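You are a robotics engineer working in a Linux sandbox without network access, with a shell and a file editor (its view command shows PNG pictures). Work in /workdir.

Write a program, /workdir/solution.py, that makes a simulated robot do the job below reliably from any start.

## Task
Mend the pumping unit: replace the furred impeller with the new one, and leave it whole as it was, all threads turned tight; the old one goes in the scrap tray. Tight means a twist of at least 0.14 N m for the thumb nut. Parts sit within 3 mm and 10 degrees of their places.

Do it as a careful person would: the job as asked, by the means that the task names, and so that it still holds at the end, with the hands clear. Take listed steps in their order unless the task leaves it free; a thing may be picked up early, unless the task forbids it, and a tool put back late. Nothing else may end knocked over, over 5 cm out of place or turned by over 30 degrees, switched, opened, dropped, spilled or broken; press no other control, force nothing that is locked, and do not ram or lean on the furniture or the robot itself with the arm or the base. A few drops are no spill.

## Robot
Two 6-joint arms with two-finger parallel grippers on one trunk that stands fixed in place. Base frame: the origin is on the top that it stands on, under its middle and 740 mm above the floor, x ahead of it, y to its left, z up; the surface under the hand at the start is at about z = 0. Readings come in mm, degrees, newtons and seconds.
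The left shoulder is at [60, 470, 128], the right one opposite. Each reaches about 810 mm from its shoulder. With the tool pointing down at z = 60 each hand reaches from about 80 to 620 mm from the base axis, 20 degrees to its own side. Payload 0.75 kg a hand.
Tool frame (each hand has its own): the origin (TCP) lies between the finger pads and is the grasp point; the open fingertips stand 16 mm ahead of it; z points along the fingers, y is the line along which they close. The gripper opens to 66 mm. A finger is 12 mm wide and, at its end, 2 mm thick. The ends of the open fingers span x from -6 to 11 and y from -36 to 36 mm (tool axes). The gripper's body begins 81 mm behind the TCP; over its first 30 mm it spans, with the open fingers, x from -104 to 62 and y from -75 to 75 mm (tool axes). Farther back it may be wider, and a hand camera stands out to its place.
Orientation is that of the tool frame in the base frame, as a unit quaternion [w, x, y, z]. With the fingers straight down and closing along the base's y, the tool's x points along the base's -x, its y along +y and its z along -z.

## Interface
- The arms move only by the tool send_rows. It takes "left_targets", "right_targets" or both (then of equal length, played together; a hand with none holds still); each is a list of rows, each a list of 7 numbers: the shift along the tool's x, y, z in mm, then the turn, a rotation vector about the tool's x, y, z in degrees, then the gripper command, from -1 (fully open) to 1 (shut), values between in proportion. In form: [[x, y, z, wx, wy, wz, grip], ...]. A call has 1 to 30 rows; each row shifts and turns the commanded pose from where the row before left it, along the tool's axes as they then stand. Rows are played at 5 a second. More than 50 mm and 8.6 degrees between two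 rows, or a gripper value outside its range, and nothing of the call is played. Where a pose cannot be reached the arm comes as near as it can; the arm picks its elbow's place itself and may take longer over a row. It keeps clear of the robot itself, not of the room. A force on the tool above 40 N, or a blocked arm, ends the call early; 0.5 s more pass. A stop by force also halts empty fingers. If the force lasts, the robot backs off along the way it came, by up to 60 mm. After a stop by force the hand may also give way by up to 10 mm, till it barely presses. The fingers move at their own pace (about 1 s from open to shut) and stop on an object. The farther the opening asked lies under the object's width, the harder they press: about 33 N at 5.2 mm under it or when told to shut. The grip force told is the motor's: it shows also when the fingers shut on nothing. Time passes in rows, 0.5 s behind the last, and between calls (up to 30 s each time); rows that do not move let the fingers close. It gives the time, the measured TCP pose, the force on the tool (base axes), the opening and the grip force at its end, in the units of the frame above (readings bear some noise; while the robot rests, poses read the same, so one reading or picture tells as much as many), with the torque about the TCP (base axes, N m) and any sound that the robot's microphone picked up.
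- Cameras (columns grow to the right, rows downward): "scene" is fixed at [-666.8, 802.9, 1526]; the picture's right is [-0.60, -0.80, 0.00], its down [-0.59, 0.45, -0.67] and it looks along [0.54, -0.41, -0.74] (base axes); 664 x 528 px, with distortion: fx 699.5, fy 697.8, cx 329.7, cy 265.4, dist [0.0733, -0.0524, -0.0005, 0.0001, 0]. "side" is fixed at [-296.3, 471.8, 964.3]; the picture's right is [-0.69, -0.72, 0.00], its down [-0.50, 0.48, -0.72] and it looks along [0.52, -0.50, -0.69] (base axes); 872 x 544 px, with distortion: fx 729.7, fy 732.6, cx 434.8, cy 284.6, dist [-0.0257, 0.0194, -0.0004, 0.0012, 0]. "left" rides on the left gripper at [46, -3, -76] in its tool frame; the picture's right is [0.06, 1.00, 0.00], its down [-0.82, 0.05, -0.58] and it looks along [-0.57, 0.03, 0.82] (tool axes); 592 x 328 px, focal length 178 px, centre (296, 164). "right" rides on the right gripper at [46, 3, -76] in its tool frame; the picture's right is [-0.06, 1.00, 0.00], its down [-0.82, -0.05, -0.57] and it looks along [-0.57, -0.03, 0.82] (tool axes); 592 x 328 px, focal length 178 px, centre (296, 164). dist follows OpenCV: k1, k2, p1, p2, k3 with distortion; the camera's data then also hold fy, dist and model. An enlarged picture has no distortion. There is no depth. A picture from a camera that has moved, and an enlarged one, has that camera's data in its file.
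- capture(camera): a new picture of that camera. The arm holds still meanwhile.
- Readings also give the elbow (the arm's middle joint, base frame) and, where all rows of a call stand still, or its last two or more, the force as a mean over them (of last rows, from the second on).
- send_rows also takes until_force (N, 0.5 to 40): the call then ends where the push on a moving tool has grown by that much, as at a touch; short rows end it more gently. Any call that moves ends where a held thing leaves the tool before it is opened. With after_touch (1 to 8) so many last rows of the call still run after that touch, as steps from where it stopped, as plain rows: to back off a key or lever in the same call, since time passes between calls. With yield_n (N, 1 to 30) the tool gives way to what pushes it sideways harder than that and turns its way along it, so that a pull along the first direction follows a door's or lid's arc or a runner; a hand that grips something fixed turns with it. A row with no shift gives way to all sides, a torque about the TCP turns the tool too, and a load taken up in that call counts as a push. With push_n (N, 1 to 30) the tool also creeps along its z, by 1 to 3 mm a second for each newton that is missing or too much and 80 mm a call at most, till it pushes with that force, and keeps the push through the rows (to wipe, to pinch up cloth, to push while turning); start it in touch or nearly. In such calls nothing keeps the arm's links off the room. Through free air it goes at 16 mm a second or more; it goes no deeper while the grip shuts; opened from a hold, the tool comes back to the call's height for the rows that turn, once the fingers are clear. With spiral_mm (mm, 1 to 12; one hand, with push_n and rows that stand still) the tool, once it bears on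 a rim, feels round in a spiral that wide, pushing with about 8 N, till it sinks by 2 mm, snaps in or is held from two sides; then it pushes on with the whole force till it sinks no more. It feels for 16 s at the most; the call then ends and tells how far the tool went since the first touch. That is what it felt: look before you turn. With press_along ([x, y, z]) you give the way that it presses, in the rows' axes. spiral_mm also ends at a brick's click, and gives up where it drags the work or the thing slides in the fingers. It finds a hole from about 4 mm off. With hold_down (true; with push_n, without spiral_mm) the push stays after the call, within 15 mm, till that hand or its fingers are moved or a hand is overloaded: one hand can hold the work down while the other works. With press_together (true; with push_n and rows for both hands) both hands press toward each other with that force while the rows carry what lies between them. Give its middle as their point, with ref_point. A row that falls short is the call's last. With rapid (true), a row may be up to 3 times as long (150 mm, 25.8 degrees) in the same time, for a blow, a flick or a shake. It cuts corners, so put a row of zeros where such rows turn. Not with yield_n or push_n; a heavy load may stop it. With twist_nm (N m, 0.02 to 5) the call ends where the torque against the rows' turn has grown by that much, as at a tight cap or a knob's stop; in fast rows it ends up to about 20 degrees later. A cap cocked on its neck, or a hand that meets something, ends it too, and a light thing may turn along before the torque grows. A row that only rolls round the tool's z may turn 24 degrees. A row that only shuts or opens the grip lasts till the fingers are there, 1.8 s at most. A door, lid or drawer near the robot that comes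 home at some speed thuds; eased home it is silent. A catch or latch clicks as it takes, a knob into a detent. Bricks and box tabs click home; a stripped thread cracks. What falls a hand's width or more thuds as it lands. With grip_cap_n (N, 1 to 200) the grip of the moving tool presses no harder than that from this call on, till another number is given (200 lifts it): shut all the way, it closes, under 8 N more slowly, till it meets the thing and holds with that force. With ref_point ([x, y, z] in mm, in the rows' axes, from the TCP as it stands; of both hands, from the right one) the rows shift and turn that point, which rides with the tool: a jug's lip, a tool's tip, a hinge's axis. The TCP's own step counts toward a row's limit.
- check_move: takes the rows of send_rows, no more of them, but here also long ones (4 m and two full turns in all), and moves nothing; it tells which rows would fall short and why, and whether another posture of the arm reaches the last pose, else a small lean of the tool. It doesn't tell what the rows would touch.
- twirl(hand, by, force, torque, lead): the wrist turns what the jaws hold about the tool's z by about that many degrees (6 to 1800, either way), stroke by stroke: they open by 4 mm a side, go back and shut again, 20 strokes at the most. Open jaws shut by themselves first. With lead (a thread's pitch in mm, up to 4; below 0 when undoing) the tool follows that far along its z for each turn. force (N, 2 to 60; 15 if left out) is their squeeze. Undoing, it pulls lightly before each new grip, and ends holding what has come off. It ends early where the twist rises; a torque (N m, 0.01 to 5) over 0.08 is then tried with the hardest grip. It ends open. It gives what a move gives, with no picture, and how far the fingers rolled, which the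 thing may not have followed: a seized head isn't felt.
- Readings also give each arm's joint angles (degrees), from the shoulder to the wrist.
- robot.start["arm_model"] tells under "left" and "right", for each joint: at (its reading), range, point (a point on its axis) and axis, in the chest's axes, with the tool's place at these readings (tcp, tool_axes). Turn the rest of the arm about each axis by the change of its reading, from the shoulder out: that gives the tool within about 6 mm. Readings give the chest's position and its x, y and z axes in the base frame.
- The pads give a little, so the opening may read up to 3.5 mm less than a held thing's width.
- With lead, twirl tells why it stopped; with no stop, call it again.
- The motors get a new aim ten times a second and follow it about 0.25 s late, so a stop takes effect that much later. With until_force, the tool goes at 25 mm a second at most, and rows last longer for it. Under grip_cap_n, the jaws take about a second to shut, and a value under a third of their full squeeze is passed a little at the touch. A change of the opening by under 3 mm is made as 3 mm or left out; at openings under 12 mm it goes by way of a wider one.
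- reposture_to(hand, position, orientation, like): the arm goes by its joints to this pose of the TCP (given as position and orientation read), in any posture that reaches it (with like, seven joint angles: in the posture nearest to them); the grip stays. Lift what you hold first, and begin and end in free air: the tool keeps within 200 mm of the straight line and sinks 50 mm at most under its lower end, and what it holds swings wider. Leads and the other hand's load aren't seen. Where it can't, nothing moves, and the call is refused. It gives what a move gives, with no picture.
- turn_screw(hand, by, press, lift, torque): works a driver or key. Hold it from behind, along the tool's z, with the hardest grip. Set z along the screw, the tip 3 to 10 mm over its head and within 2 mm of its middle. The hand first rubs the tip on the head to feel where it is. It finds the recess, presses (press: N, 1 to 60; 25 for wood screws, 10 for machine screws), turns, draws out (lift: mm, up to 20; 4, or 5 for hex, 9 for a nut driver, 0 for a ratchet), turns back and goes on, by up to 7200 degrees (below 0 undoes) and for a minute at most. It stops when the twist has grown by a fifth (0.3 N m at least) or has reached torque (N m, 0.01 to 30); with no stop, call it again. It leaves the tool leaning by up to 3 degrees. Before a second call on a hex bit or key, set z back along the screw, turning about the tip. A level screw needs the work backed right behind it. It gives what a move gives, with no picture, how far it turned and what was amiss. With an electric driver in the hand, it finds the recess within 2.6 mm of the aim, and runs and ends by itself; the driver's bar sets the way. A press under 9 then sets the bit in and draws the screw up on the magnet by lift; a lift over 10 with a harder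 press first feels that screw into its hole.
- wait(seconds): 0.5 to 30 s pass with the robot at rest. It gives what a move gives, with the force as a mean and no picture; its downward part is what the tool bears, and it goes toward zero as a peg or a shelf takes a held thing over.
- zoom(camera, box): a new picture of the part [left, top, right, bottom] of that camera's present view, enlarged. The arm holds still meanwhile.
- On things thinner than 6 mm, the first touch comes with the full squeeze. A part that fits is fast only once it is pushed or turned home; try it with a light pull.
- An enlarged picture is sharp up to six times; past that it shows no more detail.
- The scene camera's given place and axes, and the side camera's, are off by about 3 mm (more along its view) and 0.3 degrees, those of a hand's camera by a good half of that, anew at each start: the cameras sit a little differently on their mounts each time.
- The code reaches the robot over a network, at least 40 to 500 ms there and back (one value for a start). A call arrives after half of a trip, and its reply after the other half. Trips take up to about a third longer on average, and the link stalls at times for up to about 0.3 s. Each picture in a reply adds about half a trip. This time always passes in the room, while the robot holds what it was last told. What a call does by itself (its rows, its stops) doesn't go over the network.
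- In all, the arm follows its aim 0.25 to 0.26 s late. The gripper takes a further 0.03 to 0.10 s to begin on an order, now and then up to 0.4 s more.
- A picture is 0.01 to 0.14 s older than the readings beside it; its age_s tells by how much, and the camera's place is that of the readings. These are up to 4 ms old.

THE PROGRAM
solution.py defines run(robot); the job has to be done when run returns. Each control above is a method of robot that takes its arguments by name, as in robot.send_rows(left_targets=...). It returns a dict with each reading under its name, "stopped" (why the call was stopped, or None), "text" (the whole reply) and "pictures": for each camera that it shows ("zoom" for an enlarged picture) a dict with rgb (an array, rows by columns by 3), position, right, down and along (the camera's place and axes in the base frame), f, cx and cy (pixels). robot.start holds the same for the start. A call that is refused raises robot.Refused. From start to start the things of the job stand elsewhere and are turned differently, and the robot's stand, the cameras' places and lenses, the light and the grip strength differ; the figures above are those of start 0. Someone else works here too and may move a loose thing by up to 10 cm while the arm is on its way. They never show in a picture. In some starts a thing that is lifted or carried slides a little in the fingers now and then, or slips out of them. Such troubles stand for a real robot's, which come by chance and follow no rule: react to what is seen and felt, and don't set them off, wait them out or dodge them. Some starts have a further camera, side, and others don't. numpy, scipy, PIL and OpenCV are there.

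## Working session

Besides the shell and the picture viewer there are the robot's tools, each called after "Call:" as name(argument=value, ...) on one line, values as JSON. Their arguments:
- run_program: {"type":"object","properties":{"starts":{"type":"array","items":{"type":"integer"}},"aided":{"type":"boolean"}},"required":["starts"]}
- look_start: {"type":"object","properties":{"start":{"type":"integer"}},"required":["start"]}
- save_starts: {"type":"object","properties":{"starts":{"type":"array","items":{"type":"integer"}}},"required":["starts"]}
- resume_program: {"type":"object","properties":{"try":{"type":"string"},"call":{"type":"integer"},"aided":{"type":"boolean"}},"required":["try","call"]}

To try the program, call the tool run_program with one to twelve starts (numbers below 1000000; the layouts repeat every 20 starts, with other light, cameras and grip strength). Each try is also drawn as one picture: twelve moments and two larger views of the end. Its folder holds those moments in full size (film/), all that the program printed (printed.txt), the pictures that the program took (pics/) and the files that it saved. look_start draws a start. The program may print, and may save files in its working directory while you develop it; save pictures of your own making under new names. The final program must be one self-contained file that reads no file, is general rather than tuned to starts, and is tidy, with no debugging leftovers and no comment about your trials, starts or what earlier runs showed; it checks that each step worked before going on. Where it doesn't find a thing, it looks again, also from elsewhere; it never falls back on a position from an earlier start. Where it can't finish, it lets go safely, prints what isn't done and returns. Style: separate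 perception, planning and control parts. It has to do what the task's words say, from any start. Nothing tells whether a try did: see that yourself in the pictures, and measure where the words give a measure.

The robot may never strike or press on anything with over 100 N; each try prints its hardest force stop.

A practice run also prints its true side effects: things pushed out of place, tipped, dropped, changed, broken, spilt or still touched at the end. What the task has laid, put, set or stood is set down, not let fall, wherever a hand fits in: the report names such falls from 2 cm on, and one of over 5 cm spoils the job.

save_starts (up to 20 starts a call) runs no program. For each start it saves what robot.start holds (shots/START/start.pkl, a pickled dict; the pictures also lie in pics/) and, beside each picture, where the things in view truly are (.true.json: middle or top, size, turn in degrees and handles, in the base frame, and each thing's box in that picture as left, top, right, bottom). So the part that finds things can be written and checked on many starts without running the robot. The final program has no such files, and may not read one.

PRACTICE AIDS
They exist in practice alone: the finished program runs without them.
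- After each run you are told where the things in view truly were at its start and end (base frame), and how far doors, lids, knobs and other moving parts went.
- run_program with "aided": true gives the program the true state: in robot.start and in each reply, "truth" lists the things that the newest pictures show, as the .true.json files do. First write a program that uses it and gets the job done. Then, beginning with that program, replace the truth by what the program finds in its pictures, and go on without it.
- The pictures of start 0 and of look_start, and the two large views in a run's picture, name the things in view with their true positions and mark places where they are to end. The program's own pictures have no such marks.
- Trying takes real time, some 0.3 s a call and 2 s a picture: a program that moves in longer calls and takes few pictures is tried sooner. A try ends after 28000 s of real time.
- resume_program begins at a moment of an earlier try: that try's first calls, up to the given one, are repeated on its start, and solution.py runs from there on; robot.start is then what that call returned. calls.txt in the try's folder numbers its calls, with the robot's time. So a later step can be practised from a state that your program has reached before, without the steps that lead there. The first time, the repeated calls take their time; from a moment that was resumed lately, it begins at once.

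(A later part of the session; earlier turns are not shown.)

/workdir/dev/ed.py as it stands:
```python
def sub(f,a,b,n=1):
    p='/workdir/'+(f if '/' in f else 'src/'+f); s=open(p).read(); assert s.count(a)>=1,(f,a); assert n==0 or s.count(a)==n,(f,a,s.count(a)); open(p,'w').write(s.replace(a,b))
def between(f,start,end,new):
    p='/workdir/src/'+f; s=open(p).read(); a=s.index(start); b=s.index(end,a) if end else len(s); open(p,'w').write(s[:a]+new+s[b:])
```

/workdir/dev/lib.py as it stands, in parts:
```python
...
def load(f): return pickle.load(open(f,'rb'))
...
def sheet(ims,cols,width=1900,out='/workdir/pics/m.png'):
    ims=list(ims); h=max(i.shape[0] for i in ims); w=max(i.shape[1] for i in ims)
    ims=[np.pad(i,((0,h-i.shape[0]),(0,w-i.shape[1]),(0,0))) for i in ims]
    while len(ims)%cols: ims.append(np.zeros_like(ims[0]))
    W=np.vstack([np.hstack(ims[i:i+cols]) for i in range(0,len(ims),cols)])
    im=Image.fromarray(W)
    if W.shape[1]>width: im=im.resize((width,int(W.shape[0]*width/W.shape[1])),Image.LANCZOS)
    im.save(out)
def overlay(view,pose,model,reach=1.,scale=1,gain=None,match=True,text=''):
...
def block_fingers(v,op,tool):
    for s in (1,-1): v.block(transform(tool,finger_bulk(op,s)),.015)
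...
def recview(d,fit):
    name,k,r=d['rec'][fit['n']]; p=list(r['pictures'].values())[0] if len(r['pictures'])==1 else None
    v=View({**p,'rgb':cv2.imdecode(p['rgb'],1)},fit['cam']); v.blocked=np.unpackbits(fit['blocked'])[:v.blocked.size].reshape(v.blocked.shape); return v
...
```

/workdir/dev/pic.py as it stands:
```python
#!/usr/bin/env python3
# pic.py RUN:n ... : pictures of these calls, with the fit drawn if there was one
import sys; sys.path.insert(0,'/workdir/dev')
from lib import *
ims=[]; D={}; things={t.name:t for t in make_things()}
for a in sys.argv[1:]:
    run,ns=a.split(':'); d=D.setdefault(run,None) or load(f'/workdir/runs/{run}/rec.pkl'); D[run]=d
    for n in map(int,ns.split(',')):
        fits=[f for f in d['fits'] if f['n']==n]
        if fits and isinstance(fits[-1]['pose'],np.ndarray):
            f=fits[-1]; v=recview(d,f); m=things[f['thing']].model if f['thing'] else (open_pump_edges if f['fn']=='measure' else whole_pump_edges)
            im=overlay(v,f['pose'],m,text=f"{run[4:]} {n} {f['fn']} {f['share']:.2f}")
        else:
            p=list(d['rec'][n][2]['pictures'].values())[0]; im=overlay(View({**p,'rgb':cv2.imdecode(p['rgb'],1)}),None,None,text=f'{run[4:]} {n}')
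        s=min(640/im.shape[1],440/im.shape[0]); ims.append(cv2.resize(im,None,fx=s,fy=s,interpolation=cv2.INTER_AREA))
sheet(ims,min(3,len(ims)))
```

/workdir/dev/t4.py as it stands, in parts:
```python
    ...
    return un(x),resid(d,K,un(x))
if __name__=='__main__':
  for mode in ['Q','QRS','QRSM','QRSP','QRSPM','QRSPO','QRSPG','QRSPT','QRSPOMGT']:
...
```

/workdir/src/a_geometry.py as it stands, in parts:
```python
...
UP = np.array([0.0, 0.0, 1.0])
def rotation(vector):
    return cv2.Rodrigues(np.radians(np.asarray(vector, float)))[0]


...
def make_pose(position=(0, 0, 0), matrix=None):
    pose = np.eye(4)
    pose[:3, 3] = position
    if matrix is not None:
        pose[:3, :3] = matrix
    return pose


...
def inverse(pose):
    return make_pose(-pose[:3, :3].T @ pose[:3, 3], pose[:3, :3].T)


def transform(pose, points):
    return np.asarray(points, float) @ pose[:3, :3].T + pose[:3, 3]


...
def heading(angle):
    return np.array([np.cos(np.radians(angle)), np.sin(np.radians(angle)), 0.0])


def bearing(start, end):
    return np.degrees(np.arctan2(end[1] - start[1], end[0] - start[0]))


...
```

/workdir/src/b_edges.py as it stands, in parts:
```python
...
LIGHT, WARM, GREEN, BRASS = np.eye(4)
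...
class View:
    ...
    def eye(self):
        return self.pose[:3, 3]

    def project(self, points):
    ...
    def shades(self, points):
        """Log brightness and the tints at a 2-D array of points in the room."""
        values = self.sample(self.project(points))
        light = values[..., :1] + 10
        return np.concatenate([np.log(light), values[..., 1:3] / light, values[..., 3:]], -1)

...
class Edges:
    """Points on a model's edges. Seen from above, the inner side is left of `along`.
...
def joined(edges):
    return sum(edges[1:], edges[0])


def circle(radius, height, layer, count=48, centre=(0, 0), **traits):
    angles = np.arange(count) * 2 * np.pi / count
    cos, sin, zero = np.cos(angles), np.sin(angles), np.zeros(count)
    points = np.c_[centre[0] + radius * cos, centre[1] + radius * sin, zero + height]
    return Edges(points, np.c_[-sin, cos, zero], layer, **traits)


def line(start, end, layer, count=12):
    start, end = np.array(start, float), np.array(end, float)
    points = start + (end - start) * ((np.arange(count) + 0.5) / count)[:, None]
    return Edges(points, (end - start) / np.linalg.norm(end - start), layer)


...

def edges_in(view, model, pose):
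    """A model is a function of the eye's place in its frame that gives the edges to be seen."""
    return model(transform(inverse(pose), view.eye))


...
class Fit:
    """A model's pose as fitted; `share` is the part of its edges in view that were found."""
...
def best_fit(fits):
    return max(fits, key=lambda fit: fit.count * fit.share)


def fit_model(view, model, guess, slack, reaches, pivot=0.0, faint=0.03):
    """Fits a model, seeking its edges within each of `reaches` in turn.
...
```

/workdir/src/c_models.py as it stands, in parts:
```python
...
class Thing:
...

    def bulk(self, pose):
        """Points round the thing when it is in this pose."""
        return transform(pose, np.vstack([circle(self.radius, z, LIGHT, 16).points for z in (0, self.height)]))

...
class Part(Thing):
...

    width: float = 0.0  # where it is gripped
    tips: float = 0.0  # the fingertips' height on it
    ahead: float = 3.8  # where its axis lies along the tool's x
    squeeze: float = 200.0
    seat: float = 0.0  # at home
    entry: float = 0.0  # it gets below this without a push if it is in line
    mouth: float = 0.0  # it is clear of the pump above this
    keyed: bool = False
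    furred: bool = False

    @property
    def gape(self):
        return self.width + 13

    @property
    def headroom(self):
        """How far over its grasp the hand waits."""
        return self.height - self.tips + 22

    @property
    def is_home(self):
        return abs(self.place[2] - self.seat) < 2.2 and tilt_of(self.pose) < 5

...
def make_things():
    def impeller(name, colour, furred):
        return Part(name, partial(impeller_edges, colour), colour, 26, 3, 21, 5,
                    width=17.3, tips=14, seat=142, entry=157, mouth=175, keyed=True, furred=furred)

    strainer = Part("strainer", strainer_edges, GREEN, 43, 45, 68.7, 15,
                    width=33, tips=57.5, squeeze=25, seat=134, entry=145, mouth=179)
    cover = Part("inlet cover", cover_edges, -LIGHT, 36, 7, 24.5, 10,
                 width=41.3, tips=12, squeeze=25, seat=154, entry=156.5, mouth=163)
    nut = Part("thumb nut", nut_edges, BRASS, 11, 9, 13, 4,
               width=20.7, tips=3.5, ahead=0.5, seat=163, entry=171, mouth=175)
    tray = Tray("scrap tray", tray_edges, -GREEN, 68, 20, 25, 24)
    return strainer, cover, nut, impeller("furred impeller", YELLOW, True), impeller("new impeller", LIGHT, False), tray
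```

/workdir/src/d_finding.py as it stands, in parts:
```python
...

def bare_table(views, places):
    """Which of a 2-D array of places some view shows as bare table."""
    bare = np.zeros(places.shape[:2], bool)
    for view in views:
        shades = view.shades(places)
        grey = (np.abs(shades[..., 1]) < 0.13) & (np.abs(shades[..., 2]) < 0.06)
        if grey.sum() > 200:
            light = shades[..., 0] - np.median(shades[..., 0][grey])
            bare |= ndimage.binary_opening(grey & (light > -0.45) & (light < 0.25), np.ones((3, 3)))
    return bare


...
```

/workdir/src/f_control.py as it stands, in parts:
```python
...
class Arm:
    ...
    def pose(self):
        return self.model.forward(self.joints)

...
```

```bash
cd /workdir && dev/pic.py 039_start62:135,136 039_start71:130,131; python3 - <<'E'
from PIL import Image
im=Image.open('/workdir/pics/m.png'); print(im.size)
E
grep -h "slipped\|left the tool" runs/03[5-9]*/log.txt | grep "!!" | head; grep -c "isn't where" runs/039*/printed.txt
```

```text
(1900, 702)
 343  676.0    !! heard: thud | stopped in row 7 (left hand): the held thing left the tool; the commanded pose is now the measured one
 261  576.2    !! heard: thud | stopped in row 5 (left hand): the held thing left the tool; the commanded pose is now the measured one
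 130  318.3     !! stopped in row 7 (left hand): the held thing left the tool; the commanded pose is now the measured one
 127  273.1     !! stopped in row 4 (left hand): the held thing left the tool; the commanded pose is now the measured one
runs/039_start60/printed.txt:1
runs/039_start62/printed.txt:0
runs/039_start63/printed.txt:1
runs/039_start66/printed.txt:0
runs/039_start67/printed.txt:0
runs/039_start68/printed.txt:0
runs/039_start69/printed.txt:0
runs/039_start70/printed.txt:0
runs/039_start71/printed.txt:0
runs/039_start72/printed.txt:0
runs/039_start75/printed.txt:0
runs/039_start76/printed.txt:0
```

View /workdir/pics/m.png

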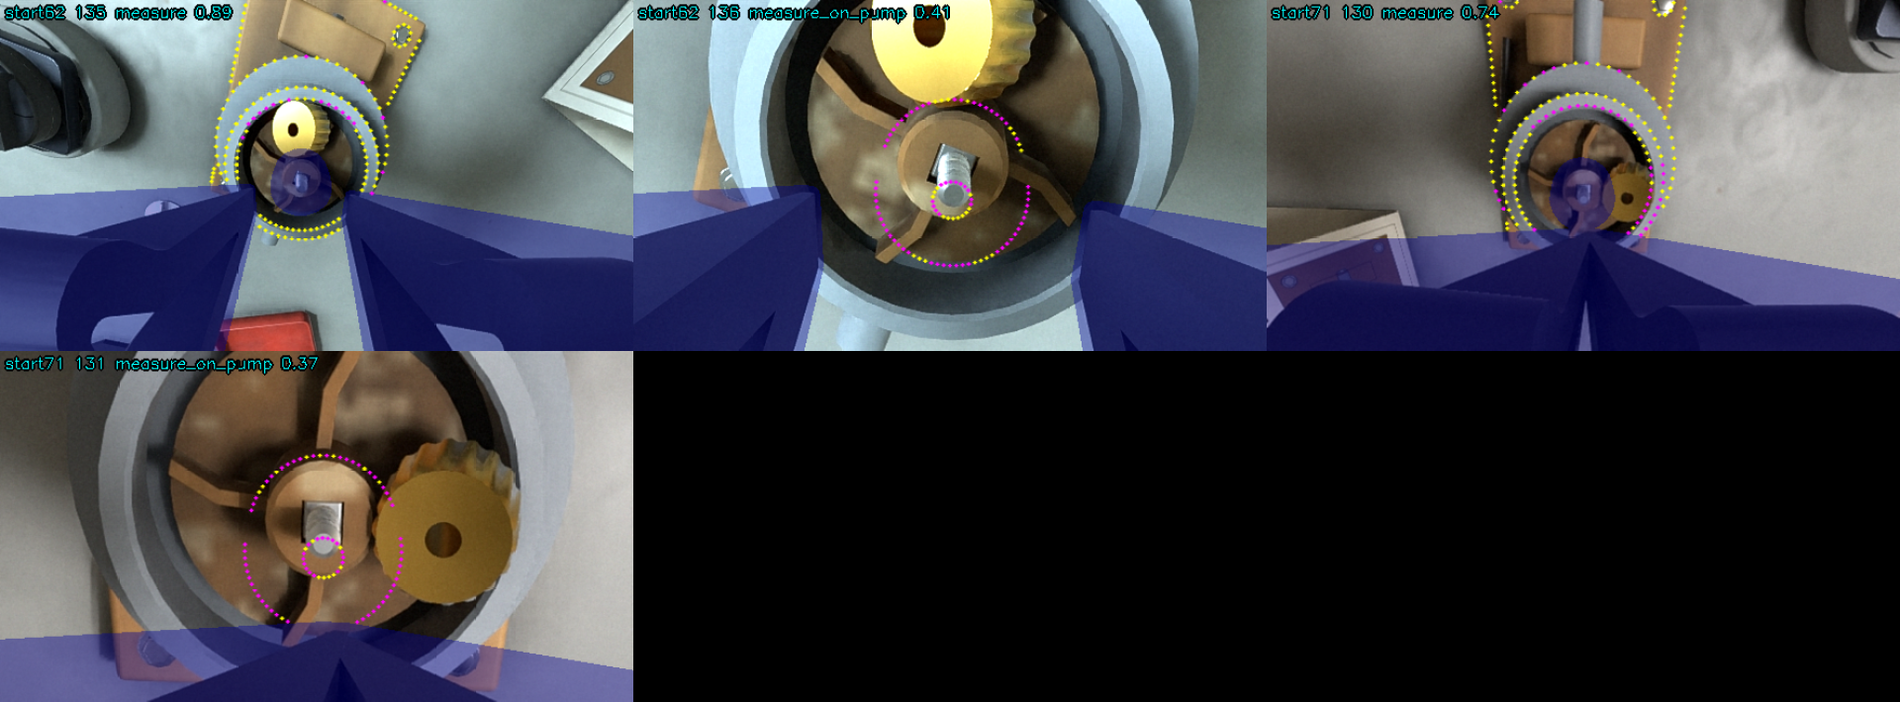

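```bash
cd /workdir && python3 - <<'E'
import sys; sys.path.insert(0,'dev')
from lib import *
ims=[]
def crop(d,f,half=24):
    v=recview(d,f); c=transform(f['pose'],UP*7); px=v.project(c); r=int(half*v.focal[0]/np.linalg.norm(c-v.eye)); im=np.pad(v.raw,((r,r),(r,r),(0,0)))
    x,y=px.astype(int); return cv2.resize(im[y:y+2*r,x:x+2*r],(380,380),interpolation=cv2.INTER_CUBIC)
for run in ('039_start60','039_start66','039_start72'):
    d=load(f'runs/{run}/rec.pkl')
    for fn in ('measure_on_pump','measure_part','measure_held'):
        ims.append(crop(d,[f for f in d['fits'] if f['fn']==fn and f['thing']=='thumb nut'][0]))
d=load('runs/039_start71/rec.pkl'); print([t for t in d['rec'][131][2]['truth'] if t['name']=='thumb nut'])
sheet(ims,5)
E
dev/L 038_start41 338 350 | cut -c1-130; dev/L 038_start45 257 268| cut -c1-130
```

```text
[{'name': 'thumb nut', 'centre': [180.0, 100.0, 162.0], 'size': [22.0, 21.0, 13.0], 'yaw': 131.0, 'tilt': 166, 'foot_top_z': [153.0, 171.0]}]
 338 665.8 settle l err [-0.8 -0.4 1.1 -0.5 -1. -0.2] at <286.9 348.4 29.5 y-30.2 t1.1> F[ 0.3 -0.7 1.3] tw 0.00 o 54.5 q6 7 
 340 668.2 shut l 25 at <287.0 348.7 29.5 y-30.4 t1.2> F[-1.9 -0.4 2.6] tw -0.00 o 39.9 q6 7 
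 341 670.4 move l err [ 0.2 0.4 -1.4 0.1 0.2 -0. ] at <287.2 349.0 58.0 y-30.4 t0.9> F[ 0.1 -0.6 -6.5] tw 0.02 o 39.9 q6 7 
 341 670.4 enter inlet cover
 342 673.0 move l err [-1.2 1. -1.6 0. -0.3 0.2] at <286.0 350.0 242.4 y-30.2 t1.2> F[ 1.1 -0.2 -5. ] tw -0.02 o 39.9 q6 7 
 343 676.0 !! heard: thud | stopped in row 7 (left hand): the held thing left the tool; the commanded pose is now the measured one
 344 677.1 move raised Trouble('the inlet cover slipped out of the fingers')
 344 677.1 enter raised Trouble('the inlet cover slipped out of the fingers')
 344 677.1 refit raised Trouble('the inlet cover slipped out of the fingers')
 344 677.1 clear_hands
 344 677.1 refit inlet cover
 344 677.1 inspect inlet cover
 344 677.1 hover left inlet cover <246.1 92.0 182.0 y-61.7 t0.0>
 346 680.3 move l err [ 0.1 1.3 3.1 -0.1 -0.2 0.1] at <246.2 93.3 234.1 y-61.7 t0.2> F[-4.5 8.6 -4.6] tw 0.01 o 54.1 q6 2 
 347 682.1 move l err [-0.2 0.5 0.5 0.1 -0.1 -0.1] at <245.9 92.5 217.0 y-61.8 t0.1> F[ 0.7 -1. 4. ] tw -0.02 o 54.1 q6 2 
 348 682.1 * pump top off by [ 0.5 0.3 -0.5] 5 y0.3 t0.5> 0.98/83
 349 682.1 * measure_on_pump inlet cover <244.3 95.4 154.0 y6.2 t0.0> -> <244.3 95.4 159.6 y6.2 t0.4> 0.17/21 TRUE [254.0, 470.0] 
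 349 682.1 find inlet cover
 349 682.1 look_for left inlet cover [251.6 142. 0. ]
 350 684.4 move l err [-0.6 -0.4 -1.2 -0.1 0.1 0.1] at <244.8 91.8 229.8 y-61.7 t0.0> F[-3.8 8.3 -5.1] tw -0.03 o 54.1 q6 2 
 257 568.4 settle l err [-0.6 -0. 0.6 -0.3 -0.2 0.1] at <268.8 304.0 20.0 y-14.8 t0.3> F[ 1.2 -1.2 2. ] tw -0.05 o 33.8 q6 -21 
 259 571.2 shut l 200 at <269.4 303.6 19.8 y-14.8 t0.6> F[ 3.2 -2.8 6. ] tw -0.05 o 20.5 q6 -20 
 260 573.7 move l err [-1. -0.3 0. 0. -0. 0. ] at <268.4 303.2 49.9 y-14.8 t0.5> F[ 0.1 0.6 -7.3] tw -0.01 o 20.5 q6 -21 
 260 573.7 enter thumb nut
 261 576.2 !! heard: thud | stopped in row 5 (left hand): the held thing left the tool; the commanded pose is now the measured one
 262 577.5 move raised Trouble('the thumb nut slipped out of the fingers')
 262 577.5 enter raised Trouble('the thumb nut slipped out of the fingers')
 262 577.5 refit raised Trouble('the thumb nut slipped out of the fingers')
 262 577.5 clear_hands
 263 580.2 move l err [-0.4 0.1 -0.8 -0.4 -0.3 0.1] at <267.5 304.3 244.2 y-14.6 t1.0> F[-0.4 -0.4 -5.8] tw -0.01 o 0.0 q6 -21 
 263 580.2 refit thumb nut
 263 580.2 find thumb nut
 263 580.2 look_for left thumb nut [267.3 304.3 0. ]
 264 582.7 move l err [-0.3 -0.4 -0.8 0.2 0.1 -0. ] at <267.1 303.9 304.2 y-38.2 t0.2> F[-5.5 4. -7. ] tw 0.01 o 0.0 q6 2 
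 266 582.7 * measure_on_table thumb nut <268.0 312.0 0.0 y-149.8 t0.0> -> <266.1 310.1 -1.1 y-149.8 t0.2> 0.67/59 TRUE [267.0, 310
 266 582.7 remove thumb nut
 266 582.7 fetch thumb nut
 266 582.7 find thumb nut
 266 582.7 look_for left thumb nut [266.1 310.1 -0. ]
 267 586.1 move l err [-0.5 0.3 1.8 -0.3 -0.1 -0.2] at <265.6 310.4 306.8 y-37.6 t0.3> F[ 6. -5.2 4.8] tw 0.02 o 0.0 q6 3 
```

View /workdir/pics/m.png

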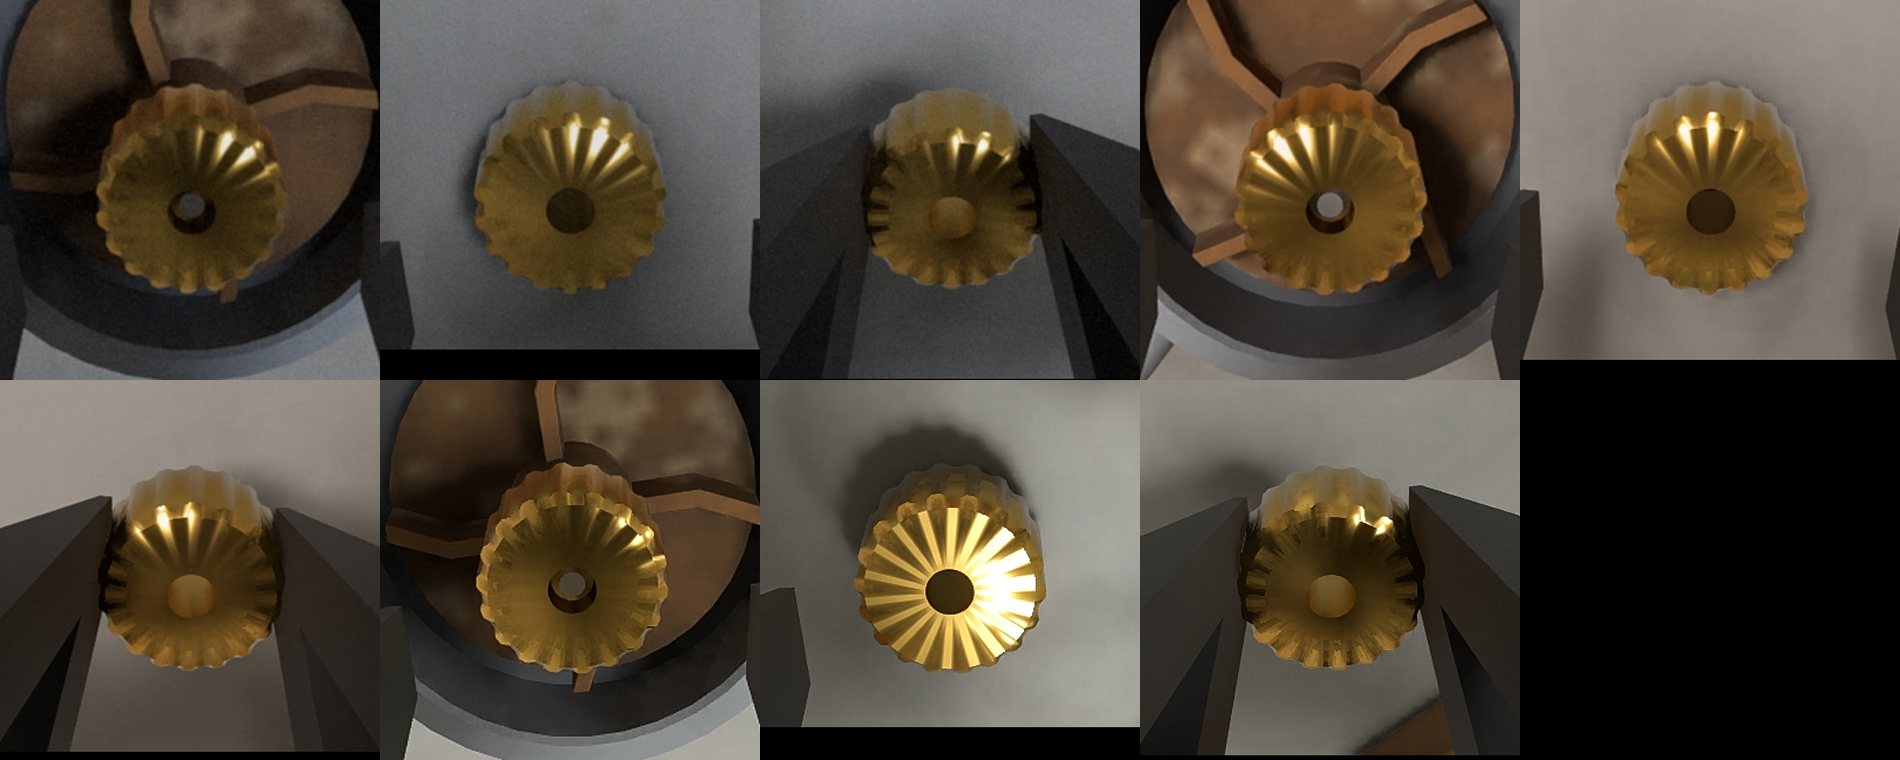

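```bash
cd /workdir && wc -l src/*.py solution.py && cp -r src dev/src_039 && for r in 60 63; do n=$(grep -m1 "isn't where" runs/039_start$r/log.txt | awk '{print $1}'); echo == $r $n; dev/L 039_start$r $((n-6)) $((n+6)) | grep '\*\|raised'; done; for r in 60 63 66 67 70 76; do echo == $r; grep -A2 "!! .*stopped" runs/039_start$r/log.txt | grep -v "^ \[" | cut -c1-170 | head -6; done
```

```text
   211 src/a_geometry.py
   285 src/b_edges.py
   189 src/c_models.py
   165 src/d_finding.py
   134 src/e_planning.py
   227 src/f_control.py
   491 src/g_job.py
  1805 solution.py
  3507 total
== 60 187
 182 343.5 * measure_on_table furred impeller <288.0 -308.0 0.0 y0.5 t0.0> -> <288.3 -308.6 7.4 y0.4 t0.3> 0.94/176 TRUE [283.0, -310.0] z4.0 y-90.0 t
 185 347.1 * measure_on_table new impeller <336.0 -176.0 0.0 y-6.9 t0.0> -> <337.0 -176.1 2.7 y-6.9 t0.2> 0.88/165 TRUE [332.0, -177.0] z0.0 y-7.0 t0
 187 350.8 * measure_part new impeller <337.0 -176.1 0.0 y-6.9 t0.0> -> <336.9 -177.6 0.1 y-6.9 t0.1> 0.09/9 TRUE [379.0, -201.0] z0.0 y-4.0 t0
 187 350.8 pick_up raised Trouble("the new impeller isn't where it was")
 187 350.8 fetch raised Trouble("the new impeller isn't where it was")
 187 350.8 refit raised Trouble("the new impeller isn't where it was")
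 191 357.5 * measure_on_table new impeller <384.0 -200.0 0.0 y-6.9 t0.0> -> <384.3 -200.7 2.1 y-4.5 t0.3> 0.93/173 TRUE [379.0, -201.0] z0.0 y-4.0 t0
== 63 208
 203 457.6 * measure_on_table new impeller <128.0 -84.0 0.0 y-9.2 t0.0> -> <127.3 -84.4 2.7 y-9.3 t0.3> 0.94/176 TRUE [136.0, -87.0] z0.0 y81.0 t0
 208 475.1 * measure_part new impeller <127.3 -84.4 0.0 y-9.3 t0.0> -> <127.3 -84.4 0.0 y-9.3 t0.0> 0.00/0 TRUE [120.0, -156.0] z0.0 y82.0 t0
 208 475.1 pick_up raised Trouble("the new impeller isn't where it was")
 208 475.1 fetch raised Trouble("the new impeller isn't where it was")
 208 475.1 refit raised Trouble("the new impeller isn't where it was")
 214 493.6 * measure_on_table new impeller <112.0 -152.0 0.0 y-9.3 t0.0> -> <111.3 -153.8 3.8 y-8.5 t0.5> 0.93/175 TRUE [120.0, -156.0] z0.0 y82.0 t0
== 60
 222  412.4    !! stopped in row 3 (right hand): the force on the tool passed its limit at 40 N (the readings are from after the stop); the commanded pose is now the meas
 223  413.5    strain r err [ 0.2 -0.3  3.9  0.1 -0.2  0. ] at <259.3 4.0 170.5 y45.6 t0.2> F[0.3 1.4 1. ] tw 0.01 o 16.8 q6 24 False
 223  413.5    let_go right
--
 296  581.8    !! stopped in row 6 (right hand): the torque grew by the amount asked; the commanded pose is now the measured one
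 297  582.9    roll r 320.17 at <257.6 2.4 185.0 y25.8 t0.2> F[3.  8.7 6.5] tw -0.17 o 20.3 q6 44 True
== 63
 262  601.2    !! stopped in row 3 (left hand): the force on the tool passed its limit at 40 N (the readings are from after the stop); the commanded pose is now the measu
 263  602.5    strain l err [-0.6  0.3  3.1  0.6  0.3 -0.1] at <193.2 100.1 169.9 y-60.5 t0.4> F[-1.5  3.2 -5.2] tw 0.02 o 16.0 q6 -10 False
 263  602.5    let_go left
--
 336  800.5    !! stopped in row 7 (left hand): the torque grew by the amount asked; the commanded pose is now the measured one
 337  801.9    roll l 319.49 at <192.1 103.5 182.2 y-117.2 t0.3> F[-0.8  3.1 -3.5] tw -0.08 o 20.7 q6 47 True
== 66
 236  513.5    !! stopped in row 4 (left hand): the force on the tool passed its limit at 41 N (the readings are from after the stop); the commanded pose is now the measu
 237  514.8    strain l err [ 0.1  0.1  1.9  0.1 -0.1 -0.1] at <304.8 98.6 170.1 y-15.8 t0.8> F[-1.7  3.  -2.7] tw 0.01 o 15.8 q6 -39 False
 237  514.8    let_go left
--
 309  695.0    !! stopped in row 6 (left hand): the torque grew by the amount asked; the commanded pose is now the measured one
 310  696.3    roll l 320.19 at <300.4 99.8 182.3 y-95.6 t0.1> F[-1.6  3.2 -2.4] tw -0.18 o 20.2 q6 40 True
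== 67
 258  529.6    !! stopped in row 3 (left hand): the force on the tool passed its limit at 42 N (the readings are from after the stop); the commanded pose is now the measu
 259  530.9    strain l err [ 0.1  0.3  5.6 -0.   0.   0. ] at <306.2 51.9 170.5 y-60.3 t1.4> F[ 0.7 -1.6  2.2] tw -0.01 o 16.2 q6 -7 False
 259  530.9    let_go left
--
 333  711.7    !! stopped in row 6 (left hand): the torque grew by the amount asked; the commanded pose is now the measured one
 334  713.0    roll l 319.86 at <304.6 54.1 183.3 y-107.5 t0.6> F[ 3.6 -6.4  5.3] tw -0.13 o 20.4 q6 40 True
== 70
 252  507.6    !! stopped in row 5 (left hand): the force on the tool passed its limit at 40 N (the readings are from after the stop); the commanded pose is now the measu
 253  508.7    strain l err [ 0.1 -0.2  1.6  0.2  0.2 -0.1] at <198.0 83.2 169.5 y-44.8 t1.3> F[-0.1  2.  -0.6] tw 0.03 o 17.0 q6 -21 False
 253  508.7    let_go left
--
 329  689.3    !! stopped in row 14 (left hand): the torque grew by the amount asked; the commanded pose is now the measured one
 330  690.5    roll l 319.97 at <196.5 85.1 185.1 y-8.8 t0.3> F[-0.3  0.2  0.3] tw -0.05 o 20.8 q6 -57 True
== 76
 260  532.2    !! stopped in row 3 (left hand): the force on the tool passed its limit at 42 N (the readings are from after the stop); the commanded pose is now the measu
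 261  533.4    strain l err [ 0.3 -0.1  1.5 -0.  -0.1 -0. ] at <143.9 34.4 169.8 y-45.1 t0.6> F[-0.7  3.5 -3. ] tw -0.03 o 17.0 q6 -35 False
 261  533.4    let_go left
--
 341  719.4    !! stopped in row 7 (left hand): the torque grew by the amount asked; the commanded pose is now the measured one
 342  720.6    roll l 319.80 at <140.2 36.8 184.2 y-124.6 t0.6> F[ 0.1 -0.3 -0.1] tw -0.03 o 20.8 q6 44 True
```

```bash
cd /workdir && python3 - <<'E'
import sys; sys.path.insert(0,'dev')
from ed import *
B,C,D,A='b_edges.py','c_models.py','d_finding.py','a_geometry.py'
sub(B,'''def edges_in(''','''def strikes(points, ways, drums):
    """Whether the rays from these points run into one of the drums (bore, radius, bottom, top)."""
    def radii(spans):
        return np.linalg.norm(points[:, :2] + ways[:, :2] * spans[..., None], axis=-1)

    nearest = -np.sum(points[:, :2] * ways[:, :2], 1) / np.sum(ways[:, :2] ** 2, 1)
    struck = np.zeros(len(points), bool)
    for bore, radius, bottom, top in drums:
        ends = np.sort((np.array([[bottom + 0.05], [top - 0.05]]) - points[:, 2]) / ways[:, 2], 0).clip(0)
        struck |= (ends[1] > 0) & (radii(np.clip(nearest, *ends)) < radius - 0.05) & (radii(ends).max(0) > bore + 0.05)
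    return struck


def drum_edges(drums, colour, rough, eye):
    """The outline and the rims of a stack of drums, seen from any side."""
    spacing, level, edges = max(radius for _, radius, _, _ in drums) / 12, np.linalg.norm(eye[:2]), []
    for bore, radius, bottom, top in drums:
        rims = [circle(size, z, colour, int(6 * size / spacing)) for size in (radius, bore) if size for z in (bottom, top)]
        if level > radius:
            count = int((top - bottom) / spacing * level / np.linalg.norm(eye))
            for side in (1, -1):
                foot = radius * heading(bearing((0, 0), eye) + side * np.degrees(np.arccos(radius / level)))
                rims.append(line(foot + UP * bottom, foot + UP * top, colour, count))
        rims = joined(rims)
        outward = np.cross(rims.along, eye - rims.points) * (rims.points - UP * (bottom + top) / 2)
        rims.along = rims.along * np.sign(outward.sum(1))[:, None]
        edges.append(rims[~strikes(rims.points, eye - rims.points, drums)])
    edges = joined(edges)
    inner = strikes(edges.points, edges.points - eye, drums)
    return Edges(edges.points, edges.along, np.where(inner[:, None], LIGHT, colour), inner, rough)


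def edges_in(''')
sub(C,'''    keyed: bool = False
    furred: bool = False
''','''    keyed: bool = False
    furred: bool = False
    drums: tuple = ()  # its body: bore, radius, bottom and top of each
    rough: float = 0.4

    def body_edges(self, eye):
        return drum_edges(self.drums, self.colour, self.rough, eye)
''')
sub(C,'keyed=True, furred=furred)','keyed=True, furred=furred,\n                    drums=((0, 26, 0, 2.8), (0, 9, 2.8, 20.4)))')
sub(C,'entry=145, mouth=179)','entry=145, mouth=179,\n                    drums=((39.5, 42.4, 0, 51), (0, 42.4, 51, 54), (0, 16.6, 54, 68.7)))')
sub(C,'entry=156.5, mouth=163)','entry=156.5, mouth=163,\n                 drums=((15.9, 31.5, 0, 4.4), (15.9, 36, 4.4, 8.4), (15.9, 21.1, 8.4, 24.5)))')
sub(C,'entry=171, mouth=175)','entry=171, mouth=175,\n               drums=((2.85, 11, 0.3, 12.7),), rough=0.7)')
sub(D,'''def bare_table(''','''def measure_body(view, part, guess, reach, turn):
    """A part that may lie any way, off the guess by about `reach` mm and `turn` degrees."""
    slack = [2 * reach] * 3 + [turn, turn, 0.01]
    return fit_model(view, part.body_edges, guess, slack, np.geomspace(reach, 0.8, 4), part.height / 2)


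def measure_fallen(view, part, middle):
    """A part that lies any way with its middle near this point."""
    turns = [(*(tilt * heading(way))[:2], 0) for tilt in range(0, 181, 30)
             for way in np.linspace(0, 360, 1 + int(11 * np.sin(np.radians(tilt))), endpoint=False)]
    starts = [make_pose(middle, rotation(turn)) @ make_pose(-UP * part.height / 2) for turn in turns]
    fits = sorted((measure_body(view, part, start, part.radius / 3, 20) for start in starts), key=lambda fit: -fit.count * fit.share)
    return best_fit(measure_body(view, part, fit.pose, reach, 10) for fit in fits[:6] for reach in (2, part.radius / 4))


def bare_table(''')
E
cat > dev/t29.py <<'E'
import sys; sys.path.insert(0,'dev')
from lib import *
things={t.name:t for t in make_things()}; ims=[]; rng=np.random.default_rng(0)
def show(v,th,fit,text):
    im=overlay(v,fit.pose,th.body_edges,text=''); c=transform(fit.pose,UP*th.height/2); r=int(1.5*max(th.radius,th.height*.7)*v.focal[0]/np.linalg.norm(c-v.eye)); x,y=np.clip(v.project(c),0,v.size).astype(int)
    im=cv2.resize(np.pad(im,((r,r),(r,r),(0,0)))[y:y+2*r,x:x+2*r],(310,310)); cv2.putText(im,text,(3,14),0,.5,(0,0,0),3); cv2.putText(im,text,(3,14),0,.5,(0,255,255),1); return im
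def tilt180(p): return np.degrees(np.arccos(np.clip(p[2,2],-1,1)))
if __name__=='__main__':
  for run,n,off in (('039_start62',135,(-7,19,157)),('039_start71',130,(-20,0,162)),('039_start71',131,(-20,0,162))):
    d=load(f'runs/{run}/rec.pkl'); f=[f for f in d['fits'] if f['n']==n][0]; v=recview(d,f); v.blocked[:]=0; block_fingers(v,f['fingers'][1],f['fingers'][0]); P=list(d['snaps'].values())[0]['table'][0]
    th=things['thumb nut']; t=time.process_time(); fit=measure_fallen(v,th,P[:3,3]+off); print(run,transform(fit.pose,UP*6.5)-P[:3,3],tilt180(fit.pose),fit.share,fit.count,time.process_time()-t); ims.append(show(v,th,fit,f'{fit.share:.2f}'))
  for run in ('039_start60','039_start66','039_start72'):
    d=load(f'runs/{run}/rec.pkl')
    for name in list(things)[:5]:
      for fn in ('measure_on_table','measure_part'):
        fs=[f for f in d['fits'] if f['fn']==fn and f['thing']==name and f['share']>.6]
        if not fs: continue
        f=fs[-1]; v=recview(d,f); th=things[name]; c=transform(f['pose'],UP*th.height/2); fit=measure_fallen(v,th,c+rng.normal(size=3)*th.radius/8)
        print(run[9:],name[:8],fn[8:],transform(fit.pose,UP*th.height/2)-c,'tilt %.0f %.2f/%d'%(tilt180(fit.pose),fit.share,fit.count))
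        if len(ims)<18: ims.append(show(v,th,fit,f'{tilt180(fit.pose):.0f} {fit.share:.2f}'))
  sheet(ims,6)
E
python3 dev/t29.py
```

```text
039_start62 [ -7.69  19.04 162.58] 144.20422909833835 0.8333333333333334 115 0.991481616
039_start71 [-20.11   0.01 161.69] 17.212880288153706 0.8029197080291971 110 1.172516623
039_start71 [-20.16   0.1  161.42] 163.51155705465126 0.9635036496350365 132 1.2485206779999998
60 strainer on_table [-0.06  0.38 -0.31] tilt 1 0.89/135
60 strainer part [0.07 0.07 0.06] tilt 0 0.82/124
60 inlet co on_table [0.26 1.48 3.11] tilt 169 0.56/179
60 inlet co part [-5.81 -4.52 -2.06] tilt 121 0.53/140
60 thumb nu on_table [-0.03  1.73 -6.17] tilt 11 0.84/112
60 thumb nu part [ 1.24  0.55 -2.8 ] tilt 177 0.95/128
60 furred i on_table [-0.    0.07 -0.44] tilt 0 0.89/121
60 new impe on_table [-0.22  0.01  0.54] tilt 0 0.88/124
60 new impe part [-0.06 -0.03 -0.04] tilt 0 0.84/109
66 strainer on_table [-0.08 -0.3   0.  ] tilt 1 0.92/134
66 strainer part [ 0.11 -0.1  -0.14] tilt 0 0.81/114
66 inlet co on_table [-0.04 -0.01 -0.03] tilt 1 0.78/211
66 inlet co part [0.01 0.02 0.09] tilt 1 0.76/200
66 thumb nu on_table [ 0.65 -0.14  1.37] tilt 170 0.84/107
66 thumb nu part [ 1.51  0.12 -3.21] tilt 3 0.96/129
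66 furred i on_table [-0.03 -0.02 -0.39] tilt 0 0.89/119
66 furred i part [ 4.38  5.91 -7.91] tilt 15 0.58/80
66 new impe on_table [-0.    0.01 -0.13] tilt 0 0.92/121
66 new impe part [ 0.03  0.01 -0.12] tilt 1 0.91/116
72 strainer on_table [-0.06 -0.01  0.23] tilt 0 0.92/134
72 strainer part [-0.01  0.    0.02] tilt 0 0.98/124
72 inlet co on_table [-0.03  0.04 -0.34] tilt 1 0.79/213
72 inlet co part [7.19 5.04 0.73] tilt 30 0.39/85
72 thumb nu on_table [ 0.44  0.8  -4.23] tilt 8 0.85/113
72 thumb nu part [-1.74  1.09 -4.25] tilt 4 0.94/126
72 furred i on_table [ 0.01  0.02 -0.42] tilt 0 0.93/124
72 new impe on_table [-0.02 -0.    0.  ] tilt 0 0.95/127
72 new impe part [ 0.06 -0.07 -0.03] tilt 0 0.86/108
```

View /workdir/pics/m.png

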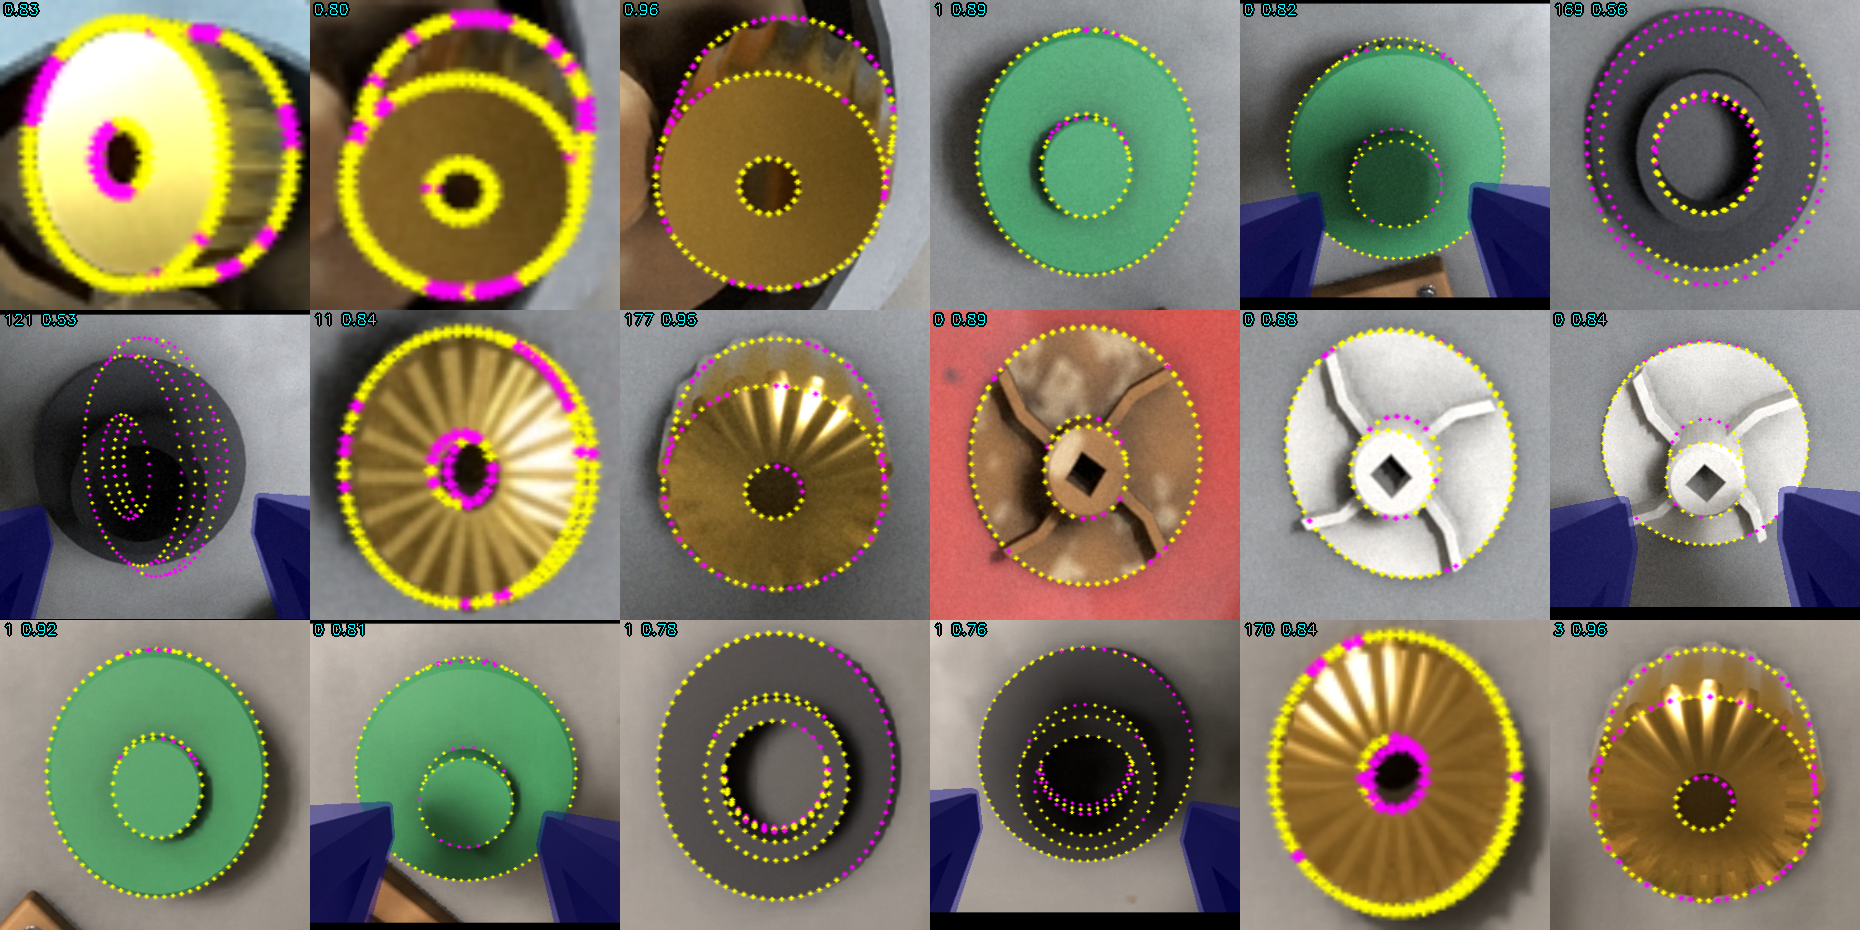

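```bash
cd /workdir && python3 - <<'E'
import sys; sys.path.insert(0,'dev')
from ed import *
B,C,D,A='b_edges.py','c_models.py','d_finding.py','a_geometry.py'
between(B,'def drum_edges(','def edges_in(','''def drum_edges(drums, colour, rough, eye):
    """The outline and the rims of a stack of drums, seen from any side."""
    spacing, level, edges = max(radius for _, radius, _, _ in drums) / 12, np.linalg.norm(eye[:2]), []
    for bore, radius, bottom, top in drums:
        rims = [(radius, bottom), (radius, top)] + [(bore, z) for z in (bottom, top) if bore and z in (drums[0][2], drums[-1][3])]
        own = [circle(size, z, colour, int(6 * size / spacing)) for size, z in rims]
        for side in (1, -1) if level > radius else ():
            foot = radius * heading(bearing((0, 0), eye) + side * np.degrees(np.arccos(radius / level)))
            own.append(line(foot + UP * bottom, foot + UP * top, colour, int((top - bottom) / spacing * level / np.linalg.norm(eye))))
        own = joined(own)
        outward = np.cross(own.along, eye - own.points) * (own.points - UP * (bottom + top) / 2)
        own.along = own.along * np.sign(outward.sum(1))[:, None]
        edges.append(own[~strikes(own.points, eye - own.points, drums)])
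    edges = joined(edges)
    inner = strikes(edges.points, edges.points - eye, [(0, *drum[1:]) for drum in drums])
    return Edges(edges.points, edges.along, np.where(inner[:, None], LIGHT, colour), inner, rough)


''')
sub(C,'''        return drum_edges(self.drums, self.colour, self.rough, eye)
''','''        return drum_edges(self.drums, self.colour, self.rough, eye)

    def body_outline(self, eye):
        edges = self.body_edges(eye)
        return edges[~edges.either]
''')
sub(C,'((2.85, 11, 0.3, 12.7),)','((2.85, 10.85, 0.3, 12.7),)')
between(D,'def measure_body(','def bare_table(','''def measure_body(view, part, guess, reach):
    """A part that may lie any way, off the guess by about `reach` mm: first its outline, then all of it."""
    slack, pivot = [2 * reach] * 3 + [15, 15, 0.01], part.height / 2
    guesses = guess, fit_model(view, part.body_outline, guess, slack, np.geomspace(reach, 1.5, 3), pivot).pose
    return best_fit(fit_model(view, part.body_edges, start, slack, [2.5, 1.5, 0.8], pivot) for start in guesses)


def measure_fallen(view, part, middle):
    """A part that lies any way with its middle near this point."""
    def turned_about(middle, turn):
        return make_pose(middle, rotation(turn)) @ make_pose(-UP * part.height / 2)

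    turns = [tilt * heading(way) for tilt in range(0, 181, 30)
             for way in np.linspace(0, 360, 1 + int(11 * np.sin(np.radians(tilt))), endpoint=False)]
    fit = Fit(turned_about(middle, turns[0]))
    for reach in (part.radius / 2.5, part.radius / 5):
        fit = best_fit([fit, *(measure_body(view, part, turned_about(part.middle(fit.pose), turn), reach) for turn in turns)])
    return fit


''')
sub(C,'''    def bulk(self, pose):''','''    def middle(self, pose):
        return transform(pose, UP * self.height / 2)

    def bulk(self, pose):''')
E
python3 dev/t29.py | grep -v "strainer\|new imp"
cat > dev/t30.py <<'E'
import sys; sys.path.insert(0,'dev')
from t29 import *
th=things['thumb nut']
def spec(v,pose):
    eye=transform(inverse(pose),v.eye); z=12.7 if eye[2]>6 else .3
    ring=v.shades(transform(pose,np.array([circle(r,z,LIGHT,120).points for r in (6.5,7.5,8.5)])))[...,0]
    ring=np.nan_to_num(ring-np.nanmean(ring,1,keepdims=True)); F=np.abs(np.fft.rfft(ring.mean(0)))/60; return F
out=[]
for run in sorted(glob.glob('runs/039_*')):
    d=load(run+'/rec.pkl')
    for fn in ('measure_on_table','measure_part'):
        fs=[f for f in d['fits'] if f['fn']==fn and f['thing']==th.name and f['share']>.6]
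        if fs: v=recview(d,fs[-1]); fit=measure_body(v,th,fs[-1]['pose'],2); F=spec(v,fit.pose); out.append(F); print(run[9:],fn[8:],'z %.1f'%fit.pose[2,3],15+F[15:30].argmax(),'%.3f %.3f'%(np.linalg.norm(F[19:22]),np.linalg.norm(F[[15,16,17,23,24,25]])/1.41))
print(np.median(out,0)[10:42]*100)
for run,n,off in (('039_start62',135,(-7,19,157)),('039_start71',130,(-20,0,162)),('039_start71',131,(-20,0,162))):
    d=load(f'runs/{run}/rec.pkl'); f=[f for f in d['fits'] if f['n']==n][0]; v=recview(d,f); v.blocked[:]=0; P=list(d['snaps'].values())[0]['table'][0]
    F=spec(v,measure_fallen(v,th,P[:3,3]+off).pose); print('under','%.3f %.3f'%(np.linalg.norm(F[19:22]),np.linalg.norm(F[[15,16,17,23,24,25]])/1.41))
E
python3 dev/t30.py
```

```text
039_start62 [ -7.79  19.27 163.9 ] 144.53884643549497 0.851063829787234 120 3.384658043
039_start71 [-19.56   1.65 160.1 ] 1.6466478278890855 0.8088235294117647 110 3.6285076189999996
039_start71 [-20.05  -0.33 162.94] 162.99283225231812 0.9708029197080292 133 3.9749014979999995
60 inlet co on_table [-0.09 -5.49 11.45] tilt 26 0.58/122
60 inlet co part [-0.01 -0.02  0.02] tilt 1 0.79/156
60 thumb nu on_table [0.36 0.01 5.31] tilt 171 0.88/111
60 thumb nu part [ 3.16  1.49 -5.91] tilt 121 0.95/137
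60 furred i on_table [ 0.01  0.07 -0.52] tilt 0 0.89/121
66 inlet co on_table [-0.71  4.89 11.51] tilt 24 0.52/109
66 inlet co part [0.01 0.02 0.03] tilt 1 0.80/157
66 thumb nu on_table [0.11 0.11 6.2 ] tilt 10 0.89/117
66 thumb nu part [ 0.73  0.07 -1.33] tilt 3 0.96/131
66 furred i on_table [-0.03 -0.02 -0.42] tilt 0 0.89/119
66 furred i part [ 0.01  0.   -0.17] tilt 0 0.91/117
72 inlet co on_table [-0.02  0.01 -0.27] tilt 1 0.78/152
72 inlet co part [-0.   -0.01  0.01] tilt 0 0.82/159
72 thumb nu on_table [ 0.3  -0.34  7.17] tilt 171 0.92/119
72 thumb nu part [-0.05 -0.13  0.61] tilt 4 0.95/129
72 furred i on_table [ 0.01  0.02 -0.43] tilt 0 0.93/124
start60 on_table z 4.1 18 0.120 0.057
start60 part z -1.3 19 0.188 0.069
start63 on_table z 3.3 19 0.163 0.057
start63 part z -2.6 18 0.115 0.051
start66 on_table z 5.0 19 0.157 0.059
start66 part z -0.2 18 0.119 0.071
start67 on_table z 5.3 19 0.131 0.055
start67 part z -2.9 18 0.152 0.061
start68 on_table z 2.2 20 0.165 0.048
start68 part z -2.3 18 0.139 0.048
start69 on_table z 4.0 19 0.151 0.080
start69 part z -2.2 18 0.122 0.059
start70 on_table z 5.1 19 0.189 0.088
start70 part z -2.7 18 0.150 0.059
start72 on_table z 0.6 21 0.151 0.058
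start72 part z -0.0 18 0.149 0.176
start75 on_table z 3.9 19 0.188 0.079
start75 part z -0.1 18 0.133 0.074
start76 on_table z 4.9 19 0.174 0.076
start76 part z -3.4 18 0.137 0.069
[ 0.32  0.29  0.42  0.95  1.13  2.2   4.97  6.7  10.12  9.51  8.94  5.62  2.52  1.34  0.99  0.58  0.45  0.34  0.29  0.28  0.45  0.48  0.55  0.77  1.21  1.28  1.52  0.9
  1.22  1.19  1.02  0.53]
under 0.001 0.001
under 0.002 0.003
under 0.002 0.002
```

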